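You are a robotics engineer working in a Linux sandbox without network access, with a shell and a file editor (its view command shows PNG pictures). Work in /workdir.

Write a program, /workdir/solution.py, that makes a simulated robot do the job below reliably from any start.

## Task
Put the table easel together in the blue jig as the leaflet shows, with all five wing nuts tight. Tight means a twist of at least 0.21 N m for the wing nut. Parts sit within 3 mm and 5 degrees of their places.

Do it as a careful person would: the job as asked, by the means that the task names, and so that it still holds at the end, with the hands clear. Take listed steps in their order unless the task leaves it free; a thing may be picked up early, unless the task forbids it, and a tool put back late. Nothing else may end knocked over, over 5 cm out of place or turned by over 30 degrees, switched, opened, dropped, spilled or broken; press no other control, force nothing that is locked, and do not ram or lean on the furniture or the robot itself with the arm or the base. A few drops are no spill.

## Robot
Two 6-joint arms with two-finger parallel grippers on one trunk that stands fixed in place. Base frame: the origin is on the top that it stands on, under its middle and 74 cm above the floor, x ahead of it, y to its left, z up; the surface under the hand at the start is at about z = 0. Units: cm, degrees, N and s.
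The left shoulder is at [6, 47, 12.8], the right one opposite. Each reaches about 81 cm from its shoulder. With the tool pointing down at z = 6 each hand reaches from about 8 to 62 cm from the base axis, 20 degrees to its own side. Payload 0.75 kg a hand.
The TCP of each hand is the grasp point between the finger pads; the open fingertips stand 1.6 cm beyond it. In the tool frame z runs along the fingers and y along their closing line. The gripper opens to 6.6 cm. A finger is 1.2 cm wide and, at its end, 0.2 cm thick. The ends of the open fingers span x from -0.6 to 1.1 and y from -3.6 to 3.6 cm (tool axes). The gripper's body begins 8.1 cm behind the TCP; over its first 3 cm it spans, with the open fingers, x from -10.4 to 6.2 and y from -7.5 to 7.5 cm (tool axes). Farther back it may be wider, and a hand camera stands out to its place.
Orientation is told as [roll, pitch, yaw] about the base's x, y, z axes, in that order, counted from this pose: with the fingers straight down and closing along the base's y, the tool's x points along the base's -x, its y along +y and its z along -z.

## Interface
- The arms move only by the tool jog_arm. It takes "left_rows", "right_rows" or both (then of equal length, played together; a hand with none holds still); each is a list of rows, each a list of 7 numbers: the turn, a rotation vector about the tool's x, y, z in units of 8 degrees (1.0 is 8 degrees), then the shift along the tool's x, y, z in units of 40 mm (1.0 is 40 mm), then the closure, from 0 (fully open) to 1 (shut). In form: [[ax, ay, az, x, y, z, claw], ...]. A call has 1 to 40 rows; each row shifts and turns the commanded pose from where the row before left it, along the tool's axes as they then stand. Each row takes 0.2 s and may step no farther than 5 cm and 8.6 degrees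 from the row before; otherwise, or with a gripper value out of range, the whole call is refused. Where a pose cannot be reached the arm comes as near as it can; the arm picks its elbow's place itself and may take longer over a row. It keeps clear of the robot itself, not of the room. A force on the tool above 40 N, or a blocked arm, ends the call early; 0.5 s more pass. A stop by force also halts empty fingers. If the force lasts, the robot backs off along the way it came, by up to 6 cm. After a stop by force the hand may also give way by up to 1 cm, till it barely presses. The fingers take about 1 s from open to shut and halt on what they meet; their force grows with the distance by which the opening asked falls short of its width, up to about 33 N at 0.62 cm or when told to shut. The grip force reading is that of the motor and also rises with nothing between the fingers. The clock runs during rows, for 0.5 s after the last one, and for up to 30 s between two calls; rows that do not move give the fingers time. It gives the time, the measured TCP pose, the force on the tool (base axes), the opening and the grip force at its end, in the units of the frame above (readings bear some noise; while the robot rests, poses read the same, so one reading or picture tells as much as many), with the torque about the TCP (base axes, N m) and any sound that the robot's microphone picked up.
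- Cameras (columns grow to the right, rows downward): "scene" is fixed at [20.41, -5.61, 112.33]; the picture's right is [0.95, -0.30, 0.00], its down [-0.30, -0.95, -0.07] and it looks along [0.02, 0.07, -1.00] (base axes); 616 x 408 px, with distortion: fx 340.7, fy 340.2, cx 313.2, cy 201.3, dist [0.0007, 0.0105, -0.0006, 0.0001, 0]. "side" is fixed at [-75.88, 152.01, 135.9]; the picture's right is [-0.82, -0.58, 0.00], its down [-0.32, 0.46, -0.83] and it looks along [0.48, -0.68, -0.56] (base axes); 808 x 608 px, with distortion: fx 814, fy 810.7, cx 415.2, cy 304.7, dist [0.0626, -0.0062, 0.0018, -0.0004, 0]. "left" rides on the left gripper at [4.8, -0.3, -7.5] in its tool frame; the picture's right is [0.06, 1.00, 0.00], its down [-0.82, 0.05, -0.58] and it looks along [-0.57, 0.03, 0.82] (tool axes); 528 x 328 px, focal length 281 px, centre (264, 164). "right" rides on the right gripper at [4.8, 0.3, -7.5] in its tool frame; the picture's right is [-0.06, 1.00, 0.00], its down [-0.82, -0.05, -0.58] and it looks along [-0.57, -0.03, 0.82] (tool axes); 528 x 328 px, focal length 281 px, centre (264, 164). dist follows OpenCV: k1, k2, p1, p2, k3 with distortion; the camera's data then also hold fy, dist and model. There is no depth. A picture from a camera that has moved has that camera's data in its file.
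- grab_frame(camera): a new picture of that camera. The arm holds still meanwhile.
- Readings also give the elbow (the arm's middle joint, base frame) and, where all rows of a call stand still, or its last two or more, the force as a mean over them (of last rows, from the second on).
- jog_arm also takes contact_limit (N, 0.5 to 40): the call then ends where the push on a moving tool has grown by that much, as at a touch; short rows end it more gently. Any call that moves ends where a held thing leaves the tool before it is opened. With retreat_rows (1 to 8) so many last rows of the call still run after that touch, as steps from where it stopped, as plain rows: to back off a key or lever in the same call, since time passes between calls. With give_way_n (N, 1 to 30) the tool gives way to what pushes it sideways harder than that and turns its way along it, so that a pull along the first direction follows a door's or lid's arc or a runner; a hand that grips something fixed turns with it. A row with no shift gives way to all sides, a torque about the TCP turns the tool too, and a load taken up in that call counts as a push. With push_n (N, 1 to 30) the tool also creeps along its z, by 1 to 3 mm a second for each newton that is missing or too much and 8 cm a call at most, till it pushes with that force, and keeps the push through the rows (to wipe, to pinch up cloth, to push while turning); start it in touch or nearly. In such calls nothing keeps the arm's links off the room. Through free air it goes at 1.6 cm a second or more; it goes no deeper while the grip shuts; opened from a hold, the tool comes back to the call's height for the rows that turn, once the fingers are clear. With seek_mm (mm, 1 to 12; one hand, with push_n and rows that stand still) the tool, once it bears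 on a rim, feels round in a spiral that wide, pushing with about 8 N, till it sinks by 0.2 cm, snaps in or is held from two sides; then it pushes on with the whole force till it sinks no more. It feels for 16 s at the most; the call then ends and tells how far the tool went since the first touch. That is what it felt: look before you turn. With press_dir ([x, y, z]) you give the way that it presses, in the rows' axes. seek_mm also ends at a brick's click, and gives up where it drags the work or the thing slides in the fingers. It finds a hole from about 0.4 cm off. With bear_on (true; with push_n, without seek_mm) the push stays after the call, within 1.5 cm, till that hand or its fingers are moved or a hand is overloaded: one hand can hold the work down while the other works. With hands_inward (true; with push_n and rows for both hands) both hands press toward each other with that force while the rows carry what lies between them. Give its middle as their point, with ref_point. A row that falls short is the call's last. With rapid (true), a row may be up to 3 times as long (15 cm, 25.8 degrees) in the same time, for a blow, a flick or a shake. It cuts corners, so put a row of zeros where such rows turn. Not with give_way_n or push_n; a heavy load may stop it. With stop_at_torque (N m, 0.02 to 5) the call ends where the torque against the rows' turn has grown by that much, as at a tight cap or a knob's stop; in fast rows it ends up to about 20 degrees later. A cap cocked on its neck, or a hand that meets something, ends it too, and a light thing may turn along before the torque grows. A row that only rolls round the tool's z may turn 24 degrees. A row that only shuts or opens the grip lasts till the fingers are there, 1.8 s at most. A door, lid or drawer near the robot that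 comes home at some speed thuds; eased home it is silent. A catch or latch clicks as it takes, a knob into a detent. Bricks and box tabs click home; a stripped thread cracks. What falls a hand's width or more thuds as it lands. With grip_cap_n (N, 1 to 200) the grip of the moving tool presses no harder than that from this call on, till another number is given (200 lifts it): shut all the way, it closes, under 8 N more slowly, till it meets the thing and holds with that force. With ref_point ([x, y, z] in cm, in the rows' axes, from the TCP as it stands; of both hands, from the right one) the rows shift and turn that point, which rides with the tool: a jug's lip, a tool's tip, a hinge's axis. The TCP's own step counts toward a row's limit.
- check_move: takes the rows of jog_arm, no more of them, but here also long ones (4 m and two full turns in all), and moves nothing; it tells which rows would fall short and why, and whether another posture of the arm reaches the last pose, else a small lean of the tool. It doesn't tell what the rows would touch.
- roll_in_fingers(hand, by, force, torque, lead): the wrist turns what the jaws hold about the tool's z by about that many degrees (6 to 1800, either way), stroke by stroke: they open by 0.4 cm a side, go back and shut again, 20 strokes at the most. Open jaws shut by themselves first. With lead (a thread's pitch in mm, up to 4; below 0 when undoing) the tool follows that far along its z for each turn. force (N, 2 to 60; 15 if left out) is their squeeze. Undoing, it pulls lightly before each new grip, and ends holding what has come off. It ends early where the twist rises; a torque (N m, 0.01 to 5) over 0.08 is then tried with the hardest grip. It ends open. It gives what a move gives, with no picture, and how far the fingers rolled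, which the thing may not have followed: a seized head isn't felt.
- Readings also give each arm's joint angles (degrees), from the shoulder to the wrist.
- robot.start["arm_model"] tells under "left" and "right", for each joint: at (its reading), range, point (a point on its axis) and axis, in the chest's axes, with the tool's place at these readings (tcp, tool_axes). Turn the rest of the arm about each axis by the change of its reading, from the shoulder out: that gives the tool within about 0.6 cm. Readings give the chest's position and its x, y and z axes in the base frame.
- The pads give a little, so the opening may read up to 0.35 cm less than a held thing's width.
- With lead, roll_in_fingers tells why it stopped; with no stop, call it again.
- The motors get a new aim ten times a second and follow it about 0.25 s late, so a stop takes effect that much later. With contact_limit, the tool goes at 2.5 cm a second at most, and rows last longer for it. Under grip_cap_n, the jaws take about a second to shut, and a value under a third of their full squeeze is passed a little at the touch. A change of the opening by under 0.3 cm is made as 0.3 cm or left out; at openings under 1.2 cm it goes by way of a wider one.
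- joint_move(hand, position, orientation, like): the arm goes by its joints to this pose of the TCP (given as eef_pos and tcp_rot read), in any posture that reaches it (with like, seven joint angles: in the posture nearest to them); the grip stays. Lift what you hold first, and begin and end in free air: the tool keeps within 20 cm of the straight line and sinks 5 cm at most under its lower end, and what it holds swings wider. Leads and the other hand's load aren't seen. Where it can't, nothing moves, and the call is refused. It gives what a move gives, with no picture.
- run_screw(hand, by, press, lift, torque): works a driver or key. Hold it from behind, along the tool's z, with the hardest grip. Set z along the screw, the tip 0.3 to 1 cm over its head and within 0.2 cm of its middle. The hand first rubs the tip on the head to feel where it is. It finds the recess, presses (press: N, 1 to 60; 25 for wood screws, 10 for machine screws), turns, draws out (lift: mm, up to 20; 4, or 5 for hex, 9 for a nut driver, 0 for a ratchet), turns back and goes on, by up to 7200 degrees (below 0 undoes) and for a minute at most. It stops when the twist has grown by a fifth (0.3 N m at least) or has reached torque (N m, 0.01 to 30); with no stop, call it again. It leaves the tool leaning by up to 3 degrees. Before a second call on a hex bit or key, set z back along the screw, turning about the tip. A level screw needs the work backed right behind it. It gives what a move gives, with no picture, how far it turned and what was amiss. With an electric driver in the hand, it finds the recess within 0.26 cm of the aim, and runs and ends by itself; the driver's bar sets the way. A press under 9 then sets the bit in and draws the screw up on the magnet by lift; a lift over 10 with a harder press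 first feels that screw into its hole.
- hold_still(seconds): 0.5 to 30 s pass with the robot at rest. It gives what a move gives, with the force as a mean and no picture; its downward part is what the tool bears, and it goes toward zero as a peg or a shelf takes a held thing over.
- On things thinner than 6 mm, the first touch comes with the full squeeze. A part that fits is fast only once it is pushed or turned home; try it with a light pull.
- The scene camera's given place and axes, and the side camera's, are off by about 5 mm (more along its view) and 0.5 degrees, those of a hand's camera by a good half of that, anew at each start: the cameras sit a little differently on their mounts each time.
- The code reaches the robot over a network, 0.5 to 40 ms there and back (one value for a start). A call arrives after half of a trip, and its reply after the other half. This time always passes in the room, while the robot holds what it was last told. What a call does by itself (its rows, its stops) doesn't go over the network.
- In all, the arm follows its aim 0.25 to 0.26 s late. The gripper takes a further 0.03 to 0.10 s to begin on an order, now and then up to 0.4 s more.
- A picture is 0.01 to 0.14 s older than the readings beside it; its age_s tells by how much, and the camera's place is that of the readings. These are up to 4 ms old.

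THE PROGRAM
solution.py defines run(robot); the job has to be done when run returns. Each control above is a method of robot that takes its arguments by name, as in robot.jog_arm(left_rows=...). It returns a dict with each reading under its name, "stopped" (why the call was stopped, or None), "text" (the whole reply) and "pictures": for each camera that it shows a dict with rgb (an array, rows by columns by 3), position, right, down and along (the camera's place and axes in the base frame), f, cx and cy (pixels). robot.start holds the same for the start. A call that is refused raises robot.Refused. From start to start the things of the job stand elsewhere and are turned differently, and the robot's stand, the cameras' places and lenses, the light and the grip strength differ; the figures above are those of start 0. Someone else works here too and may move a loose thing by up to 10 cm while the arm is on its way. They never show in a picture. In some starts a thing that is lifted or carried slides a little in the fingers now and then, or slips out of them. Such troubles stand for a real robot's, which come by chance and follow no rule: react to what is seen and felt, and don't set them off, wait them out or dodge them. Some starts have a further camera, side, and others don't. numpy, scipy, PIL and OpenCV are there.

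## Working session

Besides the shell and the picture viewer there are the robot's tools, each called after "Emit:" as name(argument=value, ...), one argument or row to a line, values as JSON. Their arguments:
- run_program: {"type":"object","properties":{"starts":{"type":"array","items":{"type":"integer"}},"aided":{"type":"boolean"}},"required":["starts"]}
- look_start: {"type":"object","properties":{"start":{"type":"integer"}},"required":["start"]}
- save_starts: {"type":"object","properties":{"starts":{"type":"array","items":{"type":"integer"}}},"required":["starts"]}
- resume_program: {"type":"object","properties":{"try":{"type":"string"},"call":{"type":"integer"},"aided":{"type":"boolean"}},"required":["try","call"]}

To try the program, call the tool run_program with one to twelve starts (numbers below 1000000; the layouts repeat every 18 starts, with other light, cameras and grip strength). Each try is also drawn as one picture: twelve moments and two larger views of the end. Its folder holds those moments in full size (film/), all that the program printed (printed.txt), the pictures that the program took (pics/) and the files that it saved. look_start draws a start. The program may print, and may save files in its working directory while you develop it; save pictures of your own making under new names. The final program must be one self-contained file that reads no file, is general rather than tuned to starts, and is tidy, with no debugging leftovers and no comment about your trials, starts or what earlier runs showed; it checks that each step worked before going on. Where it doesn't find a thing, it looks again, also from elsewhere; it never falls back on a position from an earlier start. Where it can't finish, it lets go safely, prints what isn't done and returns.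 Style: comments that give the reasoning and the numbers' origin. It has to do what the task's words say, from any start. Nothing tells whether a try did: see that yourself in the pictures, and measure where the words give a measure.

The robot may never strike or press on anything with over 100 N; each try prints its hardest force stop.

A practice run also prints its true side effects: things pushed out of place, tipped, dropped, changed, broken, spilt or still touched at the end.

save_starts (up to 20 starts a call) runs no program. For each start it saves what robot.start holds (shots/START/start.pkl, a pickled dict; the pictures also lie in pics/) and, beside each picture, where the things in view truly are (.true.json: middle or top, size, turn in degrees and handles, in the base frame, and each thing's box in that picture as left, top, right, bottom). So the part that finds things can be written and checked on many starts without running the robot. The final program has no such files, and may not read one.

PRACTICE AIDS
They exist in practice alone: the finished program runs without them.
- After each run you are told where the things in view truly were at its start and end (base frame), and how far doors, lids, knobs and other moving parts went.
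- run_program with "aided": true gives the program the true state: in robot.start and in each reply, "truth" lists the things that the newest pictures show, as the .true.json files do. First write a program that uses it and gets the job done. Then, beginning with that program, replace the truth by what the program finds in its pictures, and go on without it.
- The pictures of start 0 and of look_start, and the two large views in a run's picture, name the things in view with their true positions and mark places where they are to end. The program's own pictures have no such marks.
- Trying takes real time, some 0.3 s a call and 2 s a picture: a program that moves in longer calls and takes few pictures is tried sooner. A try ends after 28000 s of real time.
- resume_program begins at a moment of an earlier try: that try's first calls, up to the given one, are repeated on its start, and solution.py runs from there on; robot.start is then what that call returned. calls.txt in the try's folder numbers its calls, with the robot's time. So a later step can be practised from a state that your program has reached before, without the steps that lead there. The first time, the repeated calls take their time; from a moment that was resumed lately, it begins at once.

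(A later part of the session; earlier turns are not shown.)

```bash
cd /workdir; cat src/50_look.py
```

```text
# ------------------------------------------------------------------ keeping track of things

LONG_PARTS = {"ledge": 1, "head rail": 1, "leg": 2, "mast": 1, "prop": 1}


class Bench:
    """Both arms, and what is known of the things around them."""

    def __init__(self, robot):
        self.jig, self.built, self.loose, self.boards = None, [], [], []
        self.room = Room(self.world)
        self.right, self.left = self.arms = [Arm(robot, side, self.room) for side in ("right", "left")]
        self.busy = set(self.arms)
        self.last_seen = {}

    def world(self, but=None):
        return [thing for thing in [self.jig] + self.built + self.loose + self.boards if thing and thing is not but]

    def forget(self, thing):
        self.loose = [other for other in self.loose if other is not thing]

    def use(self, arm):
        """Send the other arm out of the way, to a place over its own side of the table."""
        for other in self.busy - {arm}:
            s = np.sign(SHOULDER[other.side][1])
            other.travel(pose((30, s * 36, 24), hanging(-s * 20 * DEG)), 20)
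        self.busy = {arm} - {None}
        return arm

    def onlooker(self, point):
        """The arm on a point's side of the table, ready to look; near the middle, the one that is at work."""
        arm = max(self.arms, key=lambda arm: point[1] * np.sign(SHOULDER[arm.side][1]) + 12 * (arm in self.busy))
        self.use(arm).gape = OPEN
        return arm

    # -------------------------------------------------------------- the jig

    def calibrate(self, arm):
        """Look at the jig from six sides, to find the errors of this arm's joints and camera."""
        self.use(arm).grip(OPEN)
        known, s = self.jig is not None, np.sign(SHOULDER[arm.side][1])
        middle = np.array([30, -4, PLATE])
        views = [arm.glance(middle, 36, arm.bearing(middle), row=130)]
        arm.calibrate_mount(views)
        seen = find_jig(views[0])
        fit = Fit([(views[0], seen)], [], (2, 2, 2, 4, 4, 4), (20, 16, 12, 10, 8, 6, 4, 3, 2, 2))
        sightings, scores = [arm.sighting(views[0], seen, fit)], [fit.score]
        if not known:
            self.jig = Thing("jig", seen.T)
        arm.calibrate_joints(sightings, self.jig, known)
        for x, y, distance, swing, pitch, roll in ((7, 5, 21, -55, 0, 0), (6, -2, 24, 10, -20, 0), (-7, -4, 23, -25, 0, 20),
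                                                   (-7, 6, 20, 60, 0, 0), (0, 6, 24, 140, 15, -15)):
            if not known:
                self.room.jig = self.jig.T[:2, 3]
            point = app(self.jig.T, (x, s * y, 2))
            views.append(arm.glance(point, distance, arm.bearing(point) - s * swing * DEG, pitch, roll))
            seen = Thing("jig", self.jig.T)
            fit = Fit([(views[-1], seen)], [], (1, 1, 1, 2, 2, 2), (14, 10, 8, 6, 4, 3, 2, 2))
            scores.append(fit.score)
            if fit.score > 0.5:
                sightings.append(arm.sighting(views[-1], seen, fit))
                arm.calibrate_joints(sightings, self.jig, known)
        mount = arm.calibrate_mount(views)
        misfit = arm.calibrate_joints(sightings, self.jig, known)
        note("calibrated", scores=np.array(scores + [mount]), misfit=misfit, jig=self.jig.T[:2, 3])

    def sight_jig(self, view, others=()):
        """The rigid step that takes the jig, with all that is built in it, to where this view shows it.

        It is mostly this posture's share of the calibration error. A step too
        large for that means that the jig has slid, and its place is updated."""
        group = [self.jig] + self.built
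        for doubt, radii in (((0.15, 0.15, 0.1, 0.1, 0.1, 0.3), (8, 6, 4, 3, 2, 2)),
                             ((1, 1, 0.1, 0.1, 0.1, 3), (24, 20, 14, 10, 6, 4, 3, 2))):
            seen = [Thing(thing.kind, thing.T) for thing in group]
            fit = Fit([(view, thing) for thing in seen], seen + self.loose + self.boards + list(others), doubt, radii)
            if fit.score > 0.55:
                break
        if fit.score < 0.6: note("jig", None, view, fit, moved=gap(seen[0].T, self.jig.T))
        if fit.score < 0.45:
            return np.eye(4)
        flat = level(*seen[0].T[:2, 3], 0, heading(seen[0].T[:3, 0]))
        if norm(app(flat, self.jig.shape.corners) - self.jig.corners).max() > 0.5:
            slide = flat @ inv(self.jig.T)
            note("JIG SLID", None, view, fit, by=gap(flat, self.jig.T))
            for thing in group:
                thing.T = slide @ thing.T
        return seen[0].T @ inv(self.jig.T)

    # -------------------------------------------------------------- from afar

    def overview(self, arm, points, yaws):
        """Far pictures of these points, and the plan of the table round them."""
        self.use(arm).gape = OPEN
        views = [arm.glance((*point, 2), 38, yaw, 12, row=60) for point, yaw in zip(points, yaws)]
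        if arm.cast is None:
            # Most of what an overview shows is grey board and grey-green table.
            arm.cast = np.median([np.median(view.tones[view.open, 1]) for view in views])
            for view in views:
                view.cast = arm.cast
        return views, Plan(np.min(points, 0) - 23, np.max(points, 0) + 23, 0.25, self.room)

    def side_view(self, arm):
        s = np.sign(SHOULDER[arm.side][1])
        points = [self.room.jig + (1 + 6 * (-1) ** k, s * (24.5 + 7 * k)) for k in range(4)]
        return self.overview(arm, points, [-s * 90 * DEG] * 4)

    def round_view(self, point):
        arm = self.onlooker(point)
        return self.overview(arm, [point[:2]] * 3, arm.bearing(point) + np.array([-60, 0, 60]) * DEG)

    def survey(self, arm, board, kinds):
        """Find a board and the parts that lie on an arm's side."""
        views, plan = self.side_view(arm)
        self.boards += filter(None, [find_board(board, plan, views, self.world())])
        self.review(views, plan, kinds)

    def lacking(self, kinds):
        return [kind for kind in kinds if sum(thing.kind == kind for thing in self.built + self.loose) < LONG_PARTS[kind]]

    def review(self, views, plan, kinds=LONG_PARTS):
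        """Bring the map up to date: drop what is no longer where it was, and take in what is new."""
        for part in [thing for thing in self.loose if plan.covers(thing.middle) and thing.kind != "washer"]:
            seen = Thing(part.kind, part.T)
            rating = rate_long(seen, views, self.world(part)) if part.kind in LONG_PARTS else 0
            if part.kind in LONG_PARTS: note("still?", part, rating=rating, moved=norm(seen.corners - part.corners).max())
            if rating < 0.4 or norm(seen.corners - part.corners).max() > 1.2:
                self.forget(part)
        tried = []
        while self.lacking(kinds) and len(tried) < 8:
            places = [(share, place) for share, place in find_oblongs(self.lacking(kinds), plan, views, self.world())
                      if share > 0.3 and all(norm(place[:2, 3] - other[:2, 3]) > 1.5 for other in tried)]
            if not places:
                break
            tried.append(places[0][1])
            note("oblong", None, views[len(tried) % len(views)], share=float(places[0][0]), p=tried[-1][:3, 3], yaw=heading(tried[-1][:3, 0]) / DEG)
            self.identify(tried[-1], self.lacking(kinds))
        self.add_lumps(plan, views)

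    def add_lumps(self, plan, views):
        """Warm patches that are neither a known thing nor a rim of one count as lumps."""
        known = [thing for thing in self.built + self.loose if thing.kind in ("nut", "lump")]
        lumps = [lump for lump in find_lumps(plan, views, self.world())
                 if all(norm(lump.middle[:2] - other.middle[:2]) > 2.1 for other in known)]
        if lumps: note("lumps", at=" ".join("%.0f,%.0f,%.0f" % tuple(lump.T[:3, 3]) for lump in lumps))
        self.loose += lumps

    # -------------------------------------------------------------- from near

    def close_views(self, point, distance, yaw, spread, pitch, row):
        """Two pictures of a point, from either side of yaw; none if the camera cannot get there."""
        arm = self.onlooker(point)
        yaw = arm.bearing(point) if yaw is None else min(
            yaw + np.arange(-2, 3) * np.pi, key=lambda either: abs(either - arm.bearing(point)))
        try:
            views = [arm.glance(point, distance, yaw + s * spread * DEG, pitch, row=row, floor=10) for s in (-1, 1)]
        except Unreachable:
            return []
        for board in self.boards:
            seen = Thing(board.kind, board.T)
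            fit = Fit([(view, seen) for view in views], self.world(board), (0.4, 0.4, 0.01, 0.02, 0.02, 1), (10, 8, 6, 4, 3, 2))
            if fit.count > 30 and fit.score > 0.4:
                board.T = seen.T
        return views

    def identify(self, place, kinds):
        """Find out which long part lies on an oblong and which way round, with its length across the pictures."""
        views = self.close_views(place[:3, 3], 24, heading(place[:3, 1]), 25, 5, 90)
        rated = []
        for slack in (1, 10):
            rated += [(rate_long(part, views, self.world(), slack) - slack / 100, part)
                      for kind in kinds for part in long_guesses(kind, place, self.room.relief) if views]
            rating, part = max(rated, key=lambda entry: entry[0], default=(0, None))
            if rating > 0.7:
                break
        if rating > 0.55:
            self.loose.append(part)
        if views: note("is", part, views[0], p=part.middle, tilt=tilt(part.T), all=" ".join("%s%.2f" % (t.kind[:3], r) for r, t in sorted(rated, key=lambda e: -e[0])[:4]), second=dump(views[1]))

    def examine(self, thing):
        """The wing nut that lies at or near a thing's place, which it replaces in the map; or None."""
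        self.forget(thing)
        views = self.close_views(thing.middle, 17, None, 50, -8, 130)
        if not views:
            return None
        plan = Plan(thing.middle[:2] - 7, thing.middle[:2] + 7, 0.25, self.room)
        self.loose = [other for other in self.loose if other.kind != "lump" or norm(other.middle - thing.middle) > 5]
        nut = find_nut(thing.middle, views, self.world())
        self.loose += filter(None, [nut])
        self.add_lumps(plan, views)
        dump(views[1])
        return nut

    def locate_washer(self):
        """Look on its stand or where it last was, then ever farther from there."""
        for washer in [thing for thing in self.loose if thing.kind == "washer"]:
            self.forget(washer)
        board = next((thing for thing in self.boards if thing.kind == "rail board"), self.jig)
        first = self.last_seen.get("washer", app(board.T, STAND))
        grid = first * (1, 1, 0) + np.array(box(np.arange(-4, 5) * 11, np.arange(-7, 8) * 11, (0,)))
        for point in sorted(grid[self.room.on_table(grid)], key=lambda point: norm(point - first))[:30]:
            point[2] = self.room.relief.under(point, 0.6)
            views = self.close_views(point, 20, None, 40, 0, 100)
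            found = [find_washer(view, point, 7, self.world()) for view in views]
            if found: note("washer?", found[0][1], views[0], scores=np.array([f[0] for f in found]), a=found[0][1].middle, b=found[1][1].middle, second=dump(views[1]))
            if found and min(score for score, _ in found) > 0.45 and norm(found[0][1].middle - found[1][1].middle) < 0.8:
                washer = Thing("washer", level(*(found[0][1].T + found[1][1].T)[:3, 3] / 2, heading(board.T[:3, 0])))
                self.loose.append(washer)
                off = (washer.middle - app(board.T, STAND)) * (1, 1, 0)
                if norm(off) < 1.5 and "washer" not in self.last_seen:
                    # Untouched, it marks its stand's place better than the board's far edges do.
                    board.T, washer.T[2, 3] = moved(board.T, off), STAND[2]
                return washer
        raise Trouble("the washer is nowhere to be seen")

    def locate(self, kind, avoid):
        """A loose part of this kind, the nearest to the jig first but last those at places to avoid."""
        if kind == "washer":
            return self.locate_washer()
        front = app(self.jig.T, (-14, 0, 0))
        for search in (None, lambda: self.side_view(self.right), lambda: self.round_view(self.jig.middle),
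                       lambda: self.round_view(front), lambda: self.side_view(self.left)):
            if search:
                self.review(*search())
            for _ in range(10):
                parts = [thing for thing in self.loose if thing.kind == kind or (thing.kind, kind) == ("lump", "nut")]
                if not parts:
                    break
                part = min(parts, key=lambda thing: norm(thing.middle - self.jig.middle)
                           + 100 * sum(norm(thing.middle - place) < 2 for place in avoid))
                part = self.examine(part) if kind == "nut" else part
                if part:
                    return part
        raise Trouble(f"no {kind} is to be seen")

    def refit(self, view, part):
        """Correct a loose part's place by a picture from just above it. Gives whether it is there."""
        world, before = self.world(part), part.middle
        if part.kind == "washer":
            score, seen = find_washer(view, part.T[:3, 3], 0.6, world)
            part.T = moved(part.T, (seen.middle - before) * (1, 1, 0))
            note("hover", part, view, score=score, moved=part.middle - before)
            return score > 0.4
        if part.kind == "nut":
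            # Its wings are so thin that their edges are told apart only once the silhouette is in place.
            window = Window(view, before, world)
            area, shift = window.match(part.shape, part.T[:3, :3])
            part.T = moved(part.T, view.point(view.pixel(before + shift @ window.axes), before[2]) - before)
            fit = Fit([(view, part)], world, (0.1, 0.1, 0.01, 0.1, 0.1, 4), (5, 4, 3, 2, 2))
            note("hover", part, view, fit, area=area, moved=part.middle - before)
            return area > 1 and fit.score > 0.3
        fit = Fit([(view, part)], world, (0.5, 0.5, 0.08, 0.4, 0.4, 2), (20, 14, 10, 6, 4, 3, 2, 2))
        note("hover", part, view, fit, marks=fit.marks, moved=part.middle - before)
        return fit.score > 0.45
```

```bash
cd /workdir; cat src/10_space.py src/20_shapes.py
```

```text
from copy import copy
from dataclasses import dataclass, replace

import cv2
import numpy as np
from scipy.optimize import least_squares
from scipy.spatial import ConvexHull

# ------------------------------------------------------------------ poses
# A pose is a 4 x 4 matrix; lengths are in cm, angles in radians.

X, Y, Z = np.eye(3)
DEG = np.pi / 180


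def turn(v):
    """The rotation matrix of a rotation vector."""
    return cv2.Rodrigues(np.asarray(v, float))[0]


def about(axis, angle):
    """The rotation matrix about axis 0, 1 or 2 for an angle; or a stack of them, for an array of angles."""
    R, i, j = np.zeros(np.shape(angle) + (3, 3)), (axis + 1) % 3, (axis + 2) % 3
    R[..., axis, axis] = 1
    R[..., i, i] = R[..., j, j] = np.cos(angle)
    R[..., j, i], R[..., i, j] = np.sin(angle), -np.sin(angle)
    return R


def turn_of(R):
    """The rotation vector of a rotation matrix."""
    v = np.array([R[2, 1] - R[1, 2], R[0, 2] - R[2, 0], R[1, 0] - R[0, 1]]) / 2
    cos = (np.trace(R[:3, :3]) - 1) / 2
    if cos < -0.9:
        return cv2.Rodrigues(np.ascontiguousarray(R[:3, :3]))[0].ravel()
    return v / np.sinc(np.arctan2(norm(v), cos) / np.pi)


def norm(v):
    return np.linalg.norm(v, axis=-1)


def unit(v):
    return v / (norm(v)[..., None] + 1e-12)


def pose(p=(0, 0, 0), R=np.eye(3)):
    T = np.zeros(np.shape(p)[:-1] + (4, 4))
    T[..., :3, :3], T[..., :3, 3], T[..., 3, 3] = R, p, 1
    return T


def level(x, y, z, yaw=0.0):
    return pose((x, y, z), turn(Z * yaw))


def inv(T):
    return pose(-T[:3, :3].T @ T[:3, 3], T[:3, :3].T)


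def app(T, points):
    """The points as placed by a pose, or by each of a stack of poses."""
    return np.asarray(points) @ np.swapaxes(T[..., :3, :3], -1, -2) + (T[:3, 3] if T.ndim == 2 else T[:, None, :3, 3])


def moved(T, step, pivot=None):
    """T shifted by step[:3] and turned by step[3:] about a pivot (its origin if none)."""
    pivot = T[:3, 3] if pivot is None else pivot
    R = turn(step[3:]) if len(step) > 3 else np.eye(3)
    return pose(R @ (T[:3, 3] - pivot) + pivot + step[:3], R @ T[:3, :3])


def raised(T, height):
    return pose(Z * height) @ T


def gap(A, B):
    """The step that moved() needs to take pose B to pose A."""
    return np.r_[A[:3, 3] - B[:3, 3], turn_of(A[:3, :3] @ B[:3, :3].T)]


def heading(v):
    return np.arctan2(v[..., 1], v[..., 0])


def tilt(T):
    """The angle in degrees between a pose's z axis and the vertical."""
    return np.arccos(np.clip(T[2, 2], -1, 1)) / DEG


# ------------------------------------------------------------------ kinematics
# Link lengths and joint ranges are those of robot.start["arm_model"]. Joint
# angles are counted alike on both arms here, the elbow's from square. The
# functions also take stacks of postures or poses, which the planning needs.

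DOWN = np.diag([-1.0, 1.0, -1.0])        # the tool's axes at roll, pitch, yaw = 0
FLANGE = turn(Y * -90 * DEG) @ DOWN
SHOULDER = {"left": np.array([6, 47, 12.8]), "right": np.array([6, -47, 12.8])}
UPPER_ARM, FOREARM, HAND = np.array([6.0, 0, 30]), 30.0, 19.975
LOWEST = np.array([-175, -104, -65, -120, 12, -175]) * DEG
HIGHEST = np.array([175, 70, 88, 120, 126, 175]) * DEG


def elbow_of(side, q):
    return SHOULDER[side] + about(2, q[..., 0]) @ about(1, q[..., 1]) @ UPPER_ARM


def tool_of(side, q):
    fore = about(2, q[..., 0]) @ about(1, q[..., 1] + q[..., 2])
    hand = fore @ about(0, q[..., 3]) @ about(1, q[..., 4]) @ about(0, q[..., 5])
    return pose(elbow_of(side, q) + fore[..., 0] * FOREARM + hand[..., 0] * HAND, hand @ FLANGE)


def joints_of(side, T):
    """Joint angles, elbow up. Out of reach the elbow comes out straight, beyond its range."""
    hand = T[..., :3, :3] @ FLANGE.T
    wrist = T[..., :3, 3] - hand[..., 0] * HAND - SHOULDER[side]
    upper = norm(UPPER_ARM)
    bend = np.arccos(np.clip((norm(wrist) ** 2 - upper ** 2 - FOREARM ** 2) / (2 * upper * FOREARM), -1, 1))
    rise = np.arctan2(wrist[..., 2], norm(wrist[..., :2])) + np.arctan2(FOREARM * np.sin(bend), upper + FOREARM * np.cos(bend))
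    shoulder = np.arctan2(UPPER_ARM[2], UPPER_ARM[0]) - rise
    M = np.moveaxis(about(1, rise - bend) @ about(2, -heading(wrist)) @ hand, (-2, -1), (0, 1))
    return np.stack([heading(wrist), shoulder, bend - rise - shoulder, np.arctan2(M[1, 0], -M[2, 0]),
                     np.arccos(np.clip(M[0, 0], -1, 1)), np.arctan2(M[0, 1], M[0, 2])], -1)


def hanging(yaw, lean=(0, 0, 0)):
    """Tool axes with the fingers down and the camera looking toward yaw, then leant by a rotation vector."""
    return turn(lean) @ turn(Z * yaw) @ DOWN


# ------------------------------------------------------------------ shapes
# Every thing is a set of convex solids, each of one material. Sizes were
# measured by fitting these models to hand-camera pictures from many sides.

TABLE, WOOD, BLUE, GREY, BLACK, BRASS, STEEL, HOLE = range(8)
COLOURS = [(105, 115, 92), (205, 160, 105), (75, 100, 130), (95, 85, 85),
           (40, 38, 38), (150, 105, 30), (140, 140, 140), (45, 30, 20)]


class Solid:
    """A convex solid: its faces as planes, and points along its edges.

    An edge point is a row of place, tangent, the two faces' normals, and a
    flag for the shallow edges of round things, which show only in outline."""

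    def __init__(self, corners, material, step=0.35):
        corners = np.array(corners, float)
        hull = ConvexHull(corners)
        self.material = material
        self.corners = corners[hull.vertices]
        self.middle = self.corners.mean(0)
        self.radius = norm(self.corners - self.middle).max()
        self.planes = hull.equations[np.unique(np.round(hull.equations, 4) + 0.0, axis=0, return_index=True)[1]]
        edges = []
        for face, (ends, neighbours) in enumerate(zip(hull.simplices, hull.neighbors)):
            for k, other in enumerate(neighbours):
                n1, n2 = hull.equations[face, :3], hull.equations[other, :3]
                if other > face and n1 @ n2 < 0.9999:
                    a, b = corners[ends[k - 1]], corners[ends[k - 2]]
                    n = max(1, round(norm(b - a) / step))
                    edges += [[*(a + (b - a) * (i + 0.5) / n), *unit(b - a), *n1, *n2, n1 @ n2 > 0.9]
                              for i in range(n)]
        self.edges = np.array(edges, float)

    def depth_along(self, eye, rays):
        """Where each ray from the eye enters the solid; infinite for those that miss."""
        slope = rays @ self.planes[:, :3].T
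        t = -(self.planes[:, :3] @ eye + self.planes[:, 3]) / np.where(slope == 0, 1e-9, slope)
        enter, leave = np.where(slope < 0, t, 0).max(1), np.where(slope >= 0, t, np.inf).min(1)
        return np.where(leave - enter > 0.03, enter, np.inf)

    def distance(self, points):
        """How far outside the solid the points lie (a little short of it off edges); negative inside."""
        return (points @ self.planes[:, :3].T + self.planes[:, 3]).max(-1)


class Shape:
    """Solids, and round holes given as (x, z of the mouth, radius, +1 or -1 as it faces up or down)."""

    def __init__(self, solids, holes=()):
        self.solids = solids
        a = np.arange(12) * 30 * DEG
        c, s, o = np.cos(a), np.sin(a), np.zeros(12)
        rims = [np.stack([x + r * c, r * s, z + o, -s, c, o, o, o, up + o, o, o, up + o, o], 1)
                for x, z, r, up in holes]
        self.edges = np.vstack([solid.edges for solid in solids] + rims)
        self.owner = np.concatenate([np.full(len(solid.edges), k) for k, solid in enumerate(solids)]
                                    + [np.full(12, -1)] * len(rims))
        self.material = np.array([solid.material for solid in solids] + [HOLE])[self.owner]
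        self.corners = np.vstack([solid.corners for solid in solids])
        self.middle = (self.corners.min(0) + self.corners.max(0)) / 2
        self.radius = norm(self.corners - self.middle).max()


def box(xs, ys, zs):
    return [(x, y, z) for x in xs for y in ys for z in zs]


def disc(x, z, r, n=16):
    return [(x + r * np.cos(a), r * np.sin(a), z) for a in np.arange(n) * 2 * np.pi / n]


def peg(x, foot, length, r, material=STEEL):
    top = foot + length
    return Solid(disc(x, foot, r) + disc(x, top - 0.1, r) + disc(x, top, r - 0.1), material)


def through(x, thickness, r):
    return [(x, thickness, r, 1), (x, 0, r, -1)]


# The jig's x runs from the ledge's seat to the head rail's; the origin is
# under the middle of its plate.
PLATE, RISER = 1.6, 3.8              # heights of the two seats
LEDGE_X, HEAD_X = -9.0, 9.0
LEDGE_HEIGHT, RAIL_HEIGHT = 3.4, 1.2
LEDGE_STUD, HEAD_STUD = 9.2, 6.0     # the outer studs' distance from the middle
STUD, LONG_STUD, DOWEL = 1.9, 2.5, 1.0
SLAT, LEAF = 1.1, 0.15               # thickness of legs and mast, and of the prop's brass leaf
BOARD, STAND = 1.1, (9, -6, 1.9)      # the boards' thickness; the top of the washer's stand on the rail board
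OPEN = 6.6


def jig_shape():
    def guide(xs, ys, z):
        xs, ys = sorted(xs), sorted(ys)
        return Solid(box(xs, ys, (z, z + 0.7))
                     + box((xs[0] + 0.2, xs[1] - 0.2), (ys[0] + 0.2, ys[1] - 0.2), (z + 0.9,)), WOOD)

    solids = [Solid(box((-15, 15), (-13.5, 13.5), (0.15, PLATE)), BLUE, 0.6),
              Solid(box((HEAD_X - 2.4, HEAD_X + 2.4), (-9.5, 9.5), (PLATE, RISER)), WOOD)]
    for x, z, half_width, half_length in ((HEAD_X, RISER, 1.14, 8.1), (LEDGE_X, PLATE, 1.04, 11.08)):
        for s in (1, -1):
            cheek = s * (half_length - 3.55), s * (half_length - 0.55)
            solids += [guide((x + t * half_width, x + t * (half_width + 1.12)), cheek, z) for t in (1, -1)]
            solids.append(guide((x - 1.2, x + 1.2), (s * half_length, s * (half_length + 1.12)), z))
    return Shape(solids)


NUT_BODY, WING_TIP = 0.68, (1.6, 1.22)      # the body's height and radius; a wing's outermost point
WASHER, WASHER_RADIUS = 0.3, 0.9


def nut_shape():
    wing = [(0.43, 0.79), (0.72, 0.15), (1.45, 0.7), WING_TIP, (1.48, 1.75), (0.93, 1.76)]
    solids = [Solid(disc(0, 0, NUT_BODY, 20) + disc(0, NUT_BODY, NUT_BODY, 20), BRASS, 0.2)]
    solids += [Solid([(s * x, y, z) for x, z in wing for y in (-0.12, 0.12)], BRASS, 0.2) for s in (1, -1)]
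    return Shape(solids, through(0, NUT_BODY, 0.23))


# One finger in the tool frame, its y counted from the pad: a tapering blade and a round knuckle.
TIP, TIP_X = 1.67, 0.33              # a fingertip's edge lies this far along the tool's z; its middle, along x
FINGERTIP = box((TIP_X - 0.48, TIP_X + 0.48), (0.01, 0.25), (TIP,))
MID_BLADE = box((-1.95, 1.79), (0.51, 2.44), (-3.27,))
BLADE = FINGERTIP + box((2.04,), (0.6, 3.0), (-4.5,)) + box((-2.95, 1.0), (0.78, 3.6), (-6,))
KNUCKLE = [(x, y, z) for y in (0.65, 2.6) for x, z in
           ((1.9, -3.9), (2.4, -4.3), (2.6, -4.8), (2.6, -5.4), (2.3, -5.8), (1.5, -6.6), (1.0, -4.3), (0, -7))]


def lower_blade():
    """Points all over the lowest 5 cm of a finger, for checking what it would touch."""
    tip, root = np.array(FINGERTIP), np.array(MID_BLADE)
    rings = np.concatenate([tip + share * (root - tip) for share in (0, 0.1, 0.2, 0.35, 0.5, 0.75, 1)])
    rings = rings.reshape(-1, 2, 2, 3)
    return np.vstack([rings[:, 0] + share * (rings[:, 1] - rings[:, 0]) for share in np.linspace(0, 1, 5)]).reshape(-1, 3)


LOWER_BLADE = lower_blade()


def both_fingers(points, opening):
    points = np.array(points) + Y * opening / 2
    return np.vstack([points, points * (1, -1, 1)])


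def finger_shape(opening):
    return Shape([Solid(corners, BLACK, 5) for piece in (BLADE, KNUCKLE) for corners in np.split(both_fingers(piece, opening), 2)])


def blade_outline():
    """The straight part of the open fingers' outline, which shows where the camera sits on the hand."""
    solids = [Solid(corners, BLACK, 0.15) for corners in np.split(both_fingers(FINGERTIP + MID_BLADE, OPEN), 2)]
    for solid in solids:
        solid.edges = solid.edges[solid.edges[:, 2] > -2.2]
        solid.edges[:, 12] = 1
    return Shape(solids)


# Rails run along their own x, studs up. Slats have their origin under the
# hole that goes on the head rail, and reach along -x to the ledge.
LEG_HOLE, MAST_HOLE = -18.28, -18.0
SHAPES = {
    "jig": jig_shape(),
    "head rail": Shape([Solid(box((-8, 8), (-1.1, 1.1), (0, RAIL_HEIGHT)), WOOD), peg(0, RAIL_HEIGHT, LONG_STUD, 0.25)]
                       + [peg(x, RAIL_HEIGHT, STUD, 0.25) for x in (-HEAD_STUD, HEAD_STUD)]),
    "ledge": Shape([Solid(box((-11, 11), (-1, 1), (0, LEDGE_HEIGHT)), WOOD), peg(0, LEDGE_HEIGHT, DOWEL, 0.28, WOOD)]
                   + [peg(x, LEDGE_HEIGHT, STUD, 0.25) for x in (-LEDGE_STUD, LEDGE_STUD)]),
    "leg": Shape([Solid(box((-22.92, 2.2), (-1, 1), (0, SLAT)), WOOD), Solid(box((-23.88, -22.92), (-1, 1), (0, SLAT)), BLACK)],
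                 through(0, SLAT, 0.31) + through(LEG_HOLE, SLAT, 0.31)),
    "mast": Shape([Solid(box((-19.3, 5.3), (-1.1, 1.1), (0, SLAT)), WOOD),
                   Solid(box((5.3, 5.9), (-1.1, 1.1), (0, SLAT)) + box((6.9,), (-0.12, 0.12), (0.2, 1)), BRASS)],
                  through(0, SLAT, 0.31) + through(MAST_HOLE, SLAT, 0.31)),
    "prop": Shape([Solid(box((-22.2, -3.2), (-0.9, 0.9), (0, 0.9)), WOOD),
                   Solid(box((-23.15, -22.2), (-0.9, 0.9), (0, 0.9)), BLACK),
                   Solid(box((-3.1, 1), (-1, 1), (0, LEAF)), BRASS)], through(0, LEAF, 0.31)),
    "washer": Shape([Solid(disc(0, 0, WASHER_RADIUS, 24) + disc(0, WASHER, WASHER_RADIUS, 24), STEEL, 0.2)],
                    through(0, WASHER, 0.3)),
    "nut": nut_shape(),
    "lump": Shape([Solid(disc(0, 0, 1.5) + disc(0, 1.6, 1.5), BRASS)]),      # what may be a nut, seen from afar
    "rail board": Shape([Solid(box((-14, 14), (-11.5, 11.5), (0, BOARD)), GREY, 0.6)]
                        + [Solid(box((7.5, 10.5), (y - 0.15, y + 0.15), (BOARD, STAND[2])), WOOD) for y in (-6.45, -5.55)]),
    "leg board": Shape([Solid(box((-15.5, 15.5), (-11.5, 11.5), (0, BOARD)), GREY, 0.6)]),
}


class Thing:
    def __init__(self, kind, T, shape=None):
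        self.kind, self.T, self.shape = kind, T, shape or SHAPES[kind]

    @property
    def middle(self):
        return app(self.T, self.shape.middle)

    @property
    def corners(self):
        return app(self.T, self.shape.corners)

    def distance(self, points):
        own = app(inv(self.T), points)
        return np.min([solid.distance(own) for solid in self.shape.solids], 0)


class Relief:
    """The height of whatever lies on each spot of the table."""
    LOW, CELL, CELLS = np.array([-15, -75]), 0.2, np.array([500, 750])

    def __init__(self, things):
        self.maps = {0: np.zeros(self.CELLS, np.float32)}
        solids = [app(thing.T, solid.corners) for thing in things for solid in thing.shape.solids]
        for corners in sorted(solids, key=lambda corners: corners[:, 2].max()):
            cells = (corners[:, :2] - self.LOW)[:, ::-1] / self.CELL * 8
            cv2.fillConvexPoly(self.maps[0], cv2.convexHull(cells.astype(np.int32)), corners[:, 2].max(), shift=3)

    def under(self, points, reach=0):
        """The greatest height within reach of each point; with a negative reach, the least."""
        if reach not in self.maps:
            around = cv2.getStructuringElement(cv2.MORPH_ELLIPSE, (2 * round(abs(reach) / self.CELL) + 1,) * 2)
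            self.maps[reach] = (cv2.dilate if reach > 0 else cv2.erode)(self.maps[0], around)
        cells = np.clip(np.round((points[..., :2] - self.LOW) / self.CELL), 0, self.CELLS - 1).astype(int)
        return self.maps[reach][cells[..., 0], cells[..., 1]]

    def headroom(self, points, reach=0):
        """How far the points could sink before one of them touches."""
        return (points[..., 2] - self.under(points, reach)).min(-1)
```

```bash
cd /workdir; cat src/30_sight.py src/35_find.py
```

```text
# ------------------------------------------------------------------ measuring in pictures

def tones(rgb):
    """Log brightness and two log colour ratios: their steps at an edge change little with light or colour cast."""
    r, g, b = np.moveaxis(np.log(np.asarray(rgb, np.float32) + 12), -1, 0)
    return np.stack([(r + g + b) * 0.117, (r - b) * 0.7, (g - (r + b) / 2) * 1.4], -1)


def ramp(value, low, high):
    return np.clip((value - low) / (high - low), 0, 1)


TONES = tones(COLOURS)


class View:
    """A hand-camera picture, with the camera's pose T and the mask of what the fingers leave open."""

    def __init__(self, picture, opening):
        self.rgb, self.opening = picture["rgb"], opening
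        self.f, self.centre = picture["f"], np.array([picture["cx"], picture["cy"]]) - 0.5
        self.size = np.array(self.rgb.shape[1::-1])
        self.smooth = cv2.GaussianBlur(self.rgb.astype(np.float32), (0, 0), 0.7)
        self.tones = tones(self.smooth)
        u, _, v = np.linalg.svd(np.stack([picture["right"], picture["down"], picture["along"]], 1))
        self.T = self.read = pose(picture["position"], u @ v)
        self.open = np.ones(self.rgb.shape[:2], bool)
        self.cast = 0.0

    def place(self, tool, mount, margin=4):
        self.tool, self.T = tool, tool @ mount
        fingers = self.cover(Thing("fingers", tool, finger_shape(self.opening)))
        self.open = cv2.dilate(fingers, np.ones((2 * margin + 1,) * 2)) == 0

    def warmth(self):
        """How surely each pixel shows wood or brass: redder than the camera's grey (cast), or a glint."""
        return np.maximum(ramp(self.tones[..., 1] - self.cast, 0.05, 0.11), ramp(self.tones[..., 0], 1.86, 1.92))

    def pixel(self, points):
        own = app(inv(self.T), points)
        return own[..., :2] / np.maximum(own[..., 2:], 0.1) * self.f + self.centre

    def point(self, pixel, z):
        """Where a pixel's ray meets height z."""
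        ray = self.T[:3, :3] @ np.r_[(pixel - self.centre) / self.f, 1]
        return self.T[:3, 3] + ray * (z - self.T[2, 3]) / ray[2]

    def shows(self, pixels):
        u, v = np.moveaxis(np.clip(pixels, 0, self.size - 1).astype(int), -1, 0)
        return ((pixels > 3) & (pixels < self.size - 4)).all(-1) & self.open[v, u]

    def cover(self, thing, materials=None):
        """The thing's silhouette as a mask."""
        mask = np.zeros(self.open.shape, np.uint8)
        for solid in thing.shape.solids:
            if materials is None or solid.material in materials:
                outline = np.clip(self.pixel(app(thing.T, solid.corners)), -3000, 3000) * 8
                cv2.fillConvexPoly(mask, cv2.convexHull(outline.astype(np.int32)), 1, shift=3)
        return mask

    def look_up(self, layer, pixels):
        pixels = pixels.astype(np.float32)
        return cv2.remap(layer, pixels[..., 0], pixels[..., 1], cv2.INTER_LINEAR, borderMode=cv2.BORDER_REPLICATE)


class Outline:
    """The edge points of a thing that a view should show, and the step of tone expected across each."""

    def __init__(self, view, thing, world, every=1):
        self.view, self.thing = view, thing
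        shape, eye = thing.shape, view.T[:3, 3]
        edges = shape.edges
        toward = app(inv(thing.T), eye) - edges[:, :3]
        first, second = (toward * edges[:, 6:9]).sum(1) > 0, (toward * edges[:, 9:12]).sum(1) > 0
        rim = first != second
        chosen = np.flatnonzero(np.where(edges[:, 12] > 0, rim, first | second))[::every]
        chosen = chosen[view.shows(view.pixel(app(thing.T, edges[chosen, :3])))]

        # Cast a ray through each point: it tells what hides the point, or else what lies behind it.
        points = app(thing.T, edges[chosen, :3])
        rays = unit(points - eye)
        nearest, behind = np.full(len(chosen), np.inf), np.full(len(chosen), TABLE)
        for other in [thing] + [t for t in world if t is not thing]:
            own_eye, own_rays = app(inv(other.T), eye), rays @ other.T[:3, :3]
            to = other.shape.middle - own_eye
            if not (to @ to - (own_rays @ to) ** 2 < other.shape.radius ** 2).any():
                continue
            for k, solid in enumerate(other.shape.solids):
                to = solid.middle - own_eye
                near = to @ to - (own_rays @ to) ** 2 < solid.radius ** 2
                near = np.flatnonzero(near & (shape.owner[chosen] != k) if other is thing else near)
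                if len(near):
                    depth = solid.depth_along(own_eye, own_rays[near])
                    behind[near[depth < nearest[near]]] = solid.material
                    nearest[near] = np.minimum(depth, nearest[near])

        edges, own, hole = edges[chosen], shape.material[chosen], shape.material[chosen] == HOLE
        outward = np.where(hole[:, None], np.cross(edges[:, 3:6], Z), edges[:, 6:9] + edges[:, 9:12])
        at = view.pixel(points)
        along = view.pixel(app(thing.T, edges[:, :3] + 0.01 * edges[:, 3:6])) - at
        across = unit(along[:, ::-1] * (1, -1))
        out = view.pixel(app(thing.T, edges[:, :3] + 0.01 * outward)) - at
        across *= np.where((out * across).sum(1) < 0, -1, 1)[:, None]
        keep = (nearest > norm(points - eye) - 0.12) & (norm(along) > 0.02)
        step = np.where((rim[chosen] | hole)[:, None], TONES[behind] - TONES[own], 0)
        self.index, self.points, self.across = chosen[keep], edges[keep, :3], across[keep]
        self.step, self.plain = unit(step[keep]), norm(step[keep]) < 1e-3
        # Metal may glint or look dull, so it may be brighter or darker than its ground.
        self.mirror = ((own == STEEL) & (behind != WOOD))[keep]
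        self.mark = abs(edges[keep, 3]) < 0.95      # ends, holes and studs tell long parts apart

    def measure(self, radius):
        """Search across each edge. Gives the misses in pixels, their weights, and their change per cm of shift."""
        view, across = self.view, self.across
        points = app(self.thing.T, self.points)
        offsets = np.arange(-radius - 1.5, radius + 1.51, 0.5)
        line = view.pixel(points)[:, None] + across[:, None] * offsets[:, None]
        profile = sum(view.look_up(view.smooth, line + k * across[:, None, ::-1] * (1, -1)) for k in (-1, 0, 1)) / 3
        rise, slope = (values[:, 2:] - values[:, :-2] for values in (profile, tones(profile)))
        # Between two faces of one material either may be the brighter.
        strength = np.where(self.plain[:, None], abs(slope[..., 0]), (slope * self.step[:, None]).sum(2))
        strength[self.mirror] = norm(slope[self.mirror])
        before, middle, after, offsets = strength[:, :-2], strength[:, 1:-1], strength[:, 2:], offsets[2:-2]
        peaks = np.where((middle > before) & (middle >= after), middle * np.exp(-(offsets / radius) ** 2), 0)
        each, best = np.arange(len(points)), peaks.argmax(1)
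        # Grain alone gives steps of about 0.008; clear edges give 0.04 and more.
        weight = ramp(middle[each, best], 0.008, 0.038) * (peaks[each, best] > 0) * np.where(self.plain, 0.5 * (radius <= 4), 1)
        # Logarithms draw a blurred edge toward its dark side, so its place is taken from the plain values.
        steep = (rise * rise[each, best + 1][:, None]).sum(2)
        best = np.where(abs(offsets - offsets[best, None]) < 1.1, steep[:, 1:-1], -np.inf).argmax(1)
        a, b, c = (steep[each, best + k] for k in range(3))
        miss = offsets[best] + np.clip((c - a) / np.maximum(2 * b - a - c, 1e-9), -1, 1) / 4
        own = app(inv(view.T), points)
        gradient = np.c_[across, -(across * own[:, :2]).sum(1) / own[:, 2]] / own[:, 2:] * view.f
        return miss, weight, gradient @ view.T[:3, :3].T, points


class Fit:
    """Moves things as one rigid group until their edges lie on those in the pictures.

    pairs lists (view, thing); doubt gives the prior's deviations, three in cm
    and three in degrees, about the first thing's middle and along the given
    axes; radii are the search widths in pixels, round by round. Afterwards
    score is the share of the outline that was found in place, marks the same for
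    its telling parts, count the number of its points, and information the
    inverse covariance of the group's pose."""

    def __init__(self, pairs, world, doubt, radii=(6, 4, 3, 2, 2), axes=np.eye(3), every=1):
        things = list({id(thing): thing for _, thing in pairs}.values())
        frame = np.kron(np.eye(2), axes)
        prior = frame @ np.diag(1 / (np.array(doubt) * [1, 1, 1, DEG, DEG, DEG]) ** 2) @ frame.T
        gone, first = np.zeros(6), 0
        self.score, self.marks, self.count, self.information = 0.0, 0.0, 0, prior
        for k, radius in enumerate(radii):
            if k % 2 == 0:
                self.outlines = [Outline(view, thing, world, every) for view, thing in pairs]
                self.outlines = [outline for outline in self.outlines if len(outline.points)]
            if not self.outlines:
                return
            miss, weight, gradient, points = map(np.concatenate, zip(*(o.measure(radius) for o in self.outlines)))
            clear = ~np.concatenate([o.plain for o in self.outlines])
            first = first or clear.sum()
            pivot = things[0].middle
            J = np.hstack([gradient, np.cross(points - pivot, gradient)])
            step = np.zeros(6)
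            for _ in range(5):
                # Neighbouring points share their errors, so each counts for a third.
                robust = weight / (1 + ((miss - J @ step) * 4 / radius) ** 2) / 3
                self.information = prior + (J.T * robust) @ J
                step = np.linalg.solve(self.information, (J.T * robust) @ miss - prior @ gone)
            gone += step
            for thing in things:
                thing.T = moved(thing.T, step, pivot)
        marks = clear & np.concatenate([o.mark for o in self.outlines])
        found = (weight > 0.25) & (abs(miss - J @ step) < 1)
        # A thing must not gain by sinking into another and hiding what does not fit.
        self.count = max(1, clear.sum(), 0.75 * first)
        self.score, self.marks = found[clear].sum() / self.count, found[marks].sum() / max(1, marks.sum())


# ------------------------------------------------------------------ finding things

class Plan:
    """A top view of part of the table: a grid whose rows go along x and whose columns go along y."""

    def __init__(self, low, high, cell, room=None):
        self.low, self.high, self.cell = low, high, cell
        self.grid = np.stack(np.meshgrid(*(np.arange(a, b, cell, float) for a, b in zip(low, high)), indexing="ij"), -1)
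        self.table = room.on_table(self.at(0)) if room else True

    def covers(self, point):
        return bool((point[:2] > self.low).all() and (point[:2] < self.high).all())

    def at(self, z):
        return np.dstack([self.grid, np.broadcast_to(z, self.grid.shape[:2])])

    def gather(self, view, layer, z):
        """A picture's layer laid out at height z (a number or a map); NaN where the picture does not show it."""
        pixels = view.pixel(self.at(z))
        values = view.look_up(layer, pixels)
        values[~(view.shows(pixels) & self.table)] = np.nan
        return values

    def blend(self, views, layers, z):
        """The mean of the views' layers at height z; NaN where none shows it."""
        maps = np.array([self.gather(view, layer, z) for view, layer in zip(views, layers)])
        count = np.isfinite(maps).sum(0)
        return np.where(count > 0, np.nansum(maps, 0) / np.maximum(count, 1), np.nan)

    def oblongs(self, evidence, length, width, rim, yaws, count):
        """The best places (score, x, y, yaw) for an oblong that has evidence (0 to 1) inside and none in its rim."""
        signed = np.nan_to_num(2 * evidence - 1).astype(np.float32)
        reach = int((np.hypot(length, width) / 2 + 1.5 * rim) / self.cell)
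        dx, dy = np.mgrid[-reach:reach + 1, -reach:reach + 1] * self.cell
        scores = []
        for yaw in yaws:
            along, across = abs(dx * np.cos(yaw) + dy * np.sin(yaw)), abs(dy * np.cos(yaw) - dx * np.sin(yaw))
            out = np.maximum(along - length / 2, across - width / 2)
            inner, outer = (out < 0) & (out > -rim), (out > 0) & (out < rim)
            kernel = (inner / inner.sum() - outer / outer.sum()) / 2
            scores.append(cv2.filter2D(signed, -1, kernel.astype(np.float32), borderType=cv2.BORDER_CONSTANT))
        best, which = np.max(scores, 0), np.argmax(scores, 0)
        places = []
        for _ in range(count):
            cell = np.unravel_index(best.argmax(), best.shape)
            yaw = yaws[which[cell]]
            places.append((best[cell], *self.grid[cell], yaw))
            along, across = np.moveaxis(abs((self.grid - self.grid[cell]) @ turn(Z * yaw)[:2, :2]), -1, 0)
            best[(along < length / 2) & (across < width * 0.75)] = -1
        return places


def find_jig(view):
    """The jig, as the blue plate with the wooden riser, in a view that may still be some degrees off."""
    plan = Plan((0, -35), (62, 28), 0.4)
    blue = plan.gather(view, ramp(-view.tones[..., 1], -0.03, 0.08), PLATE)
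    (_, x, y, yaw), = plan.oblongs(blue, 30, 27, 2.5, np.arange(-44, 45, 2) * DEG, 1)
    return Thing("jig", level(x, y, 0, yaw))


def unexplained(view, world):
    """The view's warmth, blanked (NaN) where known wood or brass accounts for it."""
    known = np.max([view.cover(thing, (WOOD, BRASS)) for thing in world], 0)
    return np.where(cv2.dilate(known, np.ones((5, 5))) > 0, np.nan, view.warmth()).astype(np.float32)


def find_board(kind, plan, views, world):
    """A grey board, as an oblong that is less green than the table; None if there is none."""
    greys = [ramp(np.percentile(view.tones[view.open, 2], 85) - view.tones[..., 2], 0.05, 0.1) for view in views]
    size = np.ptp(SHAPES[kind].corners, axis=0)
    evidence = np.where(Relief(world).under(plan.grid) > 0, np.nan, plan.blend(views, greys, BOARD))
    (share, x, y, yaw), = plan.oblongs(evidence, *size[:2], 2, np.arange(-44, 45, 2) * DEG, 1)
    board = Thing(kind, level(x, y, 0, yaw))
    fit = Fit([(view, board) for view in views], world, (1, 1, 0.05, 0.1, 0.1, 3), (12, 8, 6, 4, 3, 2))
    note("board", board, None, fit, share=share, p=board.middle, yaw=heading(board.T[:3, 0]) / DEG)
    return board if fit.score > 0.2 else None


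# The stretch along x over which a long part shows wood or brass.
WARM_SPAN = {"ledge": (-11, 11), "head rail": (-8, 8), "leg": (-23, 2.1), "mast": (-19.4, 6.4), "prop": (-22.2, 1)}


def ground_along(place, length, relief):
    """Points along an oblong's axis, counted from its middle, and the heights of what lies under them."""
    along = np.linspace(-1, 1, 21) * length / 2
    return along, relief.under(app(place, np.outer(along, X)), 0.6)


def find_oblongs(kinds, plan, views, world):
    """Warm oblongs as long as parts of these kinds, best first: (share of the evidence, level pose of the middle)."""
    layers, relief = [unexplained(view, world) for view in views], Relief(world)
    places = []
    # Parts lie on the table or a board; one that has been dropped may lie across the jig.
    for z in (2, 4.5, 7):
        evidence = plan.blend(views, layers, z)
        for length, tall in {(round(np.ptp(WARM_SPAN[kind])), kind == "ledge") for kind in kinds}:
            for share, x, y, yaw in plan.oblongs(evidence, length, 2.3, 1, np.arange(0, 180, 2) * DEG, 3):
                place = level(x, y, z, yaw)
                if z < ground_along(place, length, relief)[1].max() + 2.6 + tall:
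                    places.append((share, place))
    return sorted(places, key=lambda place: -place[0])


def long_guesses(kind, place, relief):
    """The ways in which a long part may lie on an oblong: either way round, or a rail on its side; level or aslant."""
    low, high = WARM_SPAN[kind]
    along, ground = ground_along(place, high - low, relief)
    # It comes to rest at the slope that lets its middle sink lowest; two slopes are tried where they differ little.
    slopes = np.arange(-20, 21) * DEG
    middles = (ground - np.outer(slopes, along)).max(1)
    resting = slopes[middles < middles.min() + 0.1]
    for slope in {resting[abs(resting).argmin()], resting[abs(resting).argmax()]}:
        base = raised(place, (ground - slope * along).max() - place[2, 3]) @ pose(R=turn(Y * -slope))
        for swing, roll in ((0, 0), (0, 90), (180, 90)) if low == -high else ((0, 0), (180, 0)):
            R = turn(Z * swing * DEG) @ turn(X * roll * DEG)
            body = SHAPES[kind].solids[0]
            middle = R @ ((low + high) / 2, 0, body.middle[2])
            yield Thing(kind, base @ pose((-middle[0], -middle[1], -(body.corners @ R.T)[:, 2].min()), R))


def rate_long(part, views, world, slack=1):
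    """Fit a rail or slat, and rate from 0 to 1 how well both its sides and its telling marks were found.

    What it rests on fixes its height and tilt better than pictures do; slack widens the doubt about these."""
    fit = Fit([(view, part) for view in views], world, (1, 0.7, 0.06 * slack, 0.5 * slack, 0.25 * slack, 3),
              (16, 12, 8, 6, 4, 3, 2, 2), turn(Z * heading(part.T[:3, 0])))
    return (fit.score + min(fit.marks, 1.5 * fit.score)) / 2


def find_lumps(plan, views, world):
    """Small warm patches that no known thing explains, plainest first: wing nuts, for all one can tell from afar."""
    floor = Relief(world).under(plan.grid)
    evidence = plan.blend(views, [unexplained(view, world) for view in views], floor + 0.5)
    smooth = cv2.GaussianBlur(np.nan_to_num(evidence).astype(np.float32), (0, 0), 0.7 / plan.cell)
    surround = cv2.GaussianBlur(smooth, (0, 0), 2 / plan.cell)
    # A nut by itself stands out by 0.45 to 0.6, and warms its surroundings by less than 0.27.
    peak = np.where(surround < 0.27, smooth - surround, 0)
    lumps = []
    while peak.max() > 0.22:
        cell = np.unravel_index(peak.argmax(), peak.shape)
        lumps.append(Thing("lump", level(*plan.grid[cell], floor[cell])))
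        peak[norm(plan.grid - plan.grid[cell]) < 2.3] = 0
    return lumps


def nut_turns(tilts, spins, step):
    """Turns of a wing nut: its axis at these tilts, toward every step round; and these spins about that axis."""
    return np.array([turn(Z * yaw) @ turn(X * tilt * DEG) @ turn(Z * spin * DEG) for tilt in tilts for spin in spins
                     for yaw in np.linspace(0, 2 * np.pi, 1 + round(360 / step * np.sin(tilt * DEG)), endpoint=False)])


# On level ground a nut stands upright, or lies on its wings and rim with its axis at 115 degrees.
RESTING_TURNS = np.vstack([nut_turns([0], range(0, 180, 10), 10), nut_turns([115], [0], 10)])
ALL_TURNS = nut_turns(range(15, 181, 15), range(0, 180, 15), 15)


class Window:
    """A view's warmth round a point, resampled square to the line of sight: +1 for warm, -1 for not, 0 for unknown."""
    CELL, HALF, PLAY = 0.08, 24, 18

    def __init__(self, view, point, world):
        ray = unit(point - view.T[:3, 3])
        across = unit(np.cross(view.T[:3, 1], ray))
        self.axes = np.array([across, np.cross(ray, across)])
        span = np.arange(-self.HALF - self.PLAY, self.HALF + self.PLAY + 1) * self.CELL
        pixels = view.pixel(point + np.dstack(np.meshgrid(span, span)) @ self.axes)
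        self.signed = np.nan_to_num(2 * view.look_up(unexplained(view, world), pixels) - 1) * view.shows(pixels)

    def match(self, shape, R):
        """The area (cm2) by which the shape's silhouette is more warm than not at its best shift, and that shift."""
        mask = np.zeros((2 * self.HALF + 1,) * 2, np.float32)
        for solid in shape.solids:
            outline = ((solid.corners - shape.middle) @ (self.axes @ R).T / self.CELL + self.HALF) * 8
            cv2.fillConvexPoly(mask, cv2.convexHull(outline.astype(np.int32)), 1, shift=3)
        _, best, _, at = cv2.minMaxLoc(cv2.matchTemplate(self.signed, mask, cv2.TM_CCORR))
        return best * self.CELL ** 2, (np.array(at) - self.PLAY) * self.CELL


def same_turn(A, B):
    """Whether two turns of a nut differ by under 25 degrees, its two wings being alike."""
    M = A.T @ B
    return abs(M[0, 0] + M[1, 1]) + M[2, 2] > 1 + 2 * np.cos(25 * DEG)


def find_nut(point, views, world):
    """The wing nut near a point, or None: the turns whose silhouettes match best in close views, refined on the edges."""
    shape, relief = SHAPES["nut"], Relief(world)
    windows = [Window(view, point, world) for view in views]
    axes = np.vstack([window.axes for window in windows])
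    rated = []
    for turns, slack in ((RESTING_TURNS, 0.5), (ALL_TURNS, 10)):
        tried = []
        for R in sorted(turns, key=lambda R: -sum(window.match(shape, R)[0] for window in windows))[:50]:
            if len(tried) == 3 or any(same_turn(R, other) for other in tried):
                continue
            tried.append(R)
            shifts = np.concatenate([window.match(shape, R)[1] for window in windows])
            shift = np.linalg.solve(axes.T @ axes + 0.003 * np.eye(3), axes.T @ shifts)
            nut = Thing("nut", pose(point + shift - R @ shape.middle, R))
            # The views disagree by a millimetre or two; each is moved to agree with the rest.
            agreeing = [copy(view) for view in views]
            for view, window, rest in zip(agreeing, windows, (axes @ shift - shifts).reshape(-1, 2)):
                view.T = moved(view.T, rest @ window.axes)
            fit = Fit([(view, nut) for view in agreeing], world, (0.2, 0.2, 0.2, slack, slack, 10), (6, 4, 3, 3, 2, 2))
            area = np.mean([window.match(shape, nut.T[:3, :3])[0] for window in windows])
            # It must rest on something; edges beneath it are known to about 4 mm.
            lift = np.clip(0, -relief.headroom(nut.corners, -0.4), -relief.headroom(nut.corners, 0.4))
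            nut.T = raised(nut.T, lift)
            # A silhouette covers 2 to 4 cm2. Of two poses that fit alike, the resting one is the likelier.
            rated.append((fit.score + area / 2 + 0.08 * (slack < 1), fit.score, norm(axes @ shift - shifts), nut))
    rating, score, disagreement, nut = max(rated, key=lambda entry: entry[0])
    note("nut?", nut, views[0], rating=rating, score=score, rest=disagreement, p=nut.middle, tilt=tilt(nut.T), roll=np.arcsin(nut.T[2, 0]) / DEG, tr=tr("wing nut", nut.middle))
    return nut if rating > 1 and score > 0.3 and disagreement < 0.6 else None


def find_rings(view, point, reach, count):
    """The pixels where the view best shows a washer's two rims, within reach of a point at the same height."""
    plan = Plan(point[:2] - reach - 1, point[:2] + reach + 1, 0.08)
    top = plan.gather(view, view.tones, point[2])
    slope_x, slope_y = np.nan_to_num(np.gradient(top, axis=(0, 1)))
    rims = np.zeros((2,) + top.shape[:2])
    for angle in np.arange(12) * 15 * DEG:
        c, s = np.cos(angle), np.sin(angle)
        # A rim has steps across it and none along it; a strong step counts no more than a clear one.
        across, along = (np.minimum(norm(slope), 0.012) for slope in (c * slope_x + s * slope_y, c * slope_y - s * slope_x))
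        for rim, radius in zip(rims, (WASHER_RADIUS, 0.3)):
            for sign in (1, -1):
                rim += np.roll(across - along, np.round(np.array([c, s]) * sign * radius / plan.cell).astype(int), (0, 1))
    score = cv2.GaussianBlur(rims[0] + np.minimum(*rims), (0, 0), 0.7)
    pixels = []
    for _ in range(count):
        cell = np.unravel_index(score.argmax(), score.shape)
        pixels.append(view.pixel(np.r_[plan.grid[cell], point[2]]))
        score[norm(plan.grid - plan.grid[cell]) < 1.5] = -1
    return pixels


def find_washer(view, point, reach, world):
    """The washer within reach of a point, lying on whatever is under it: (how well it fits, the thing)."""
    relief, rated = Relief(world), []
    for pixel in find_rings(view, point + Z * WASHER, reach, 4):
        place = point
        for _ in range(3):
            place = view.point(pixel, relief.under(place, 0.6) + WASHER) - Z * WASHER
        washer = Thing("washer", pose(place))
        fit = Fit([(view, washer)], world, (0.15, 0.15, 0.05, 1, 1, 0.1), (5, 4, 3, 2, 2))
        rated.append((fit.score * (fit.count > 20), washer))
    return max(rated, key=lambda entry: entry[0])
```

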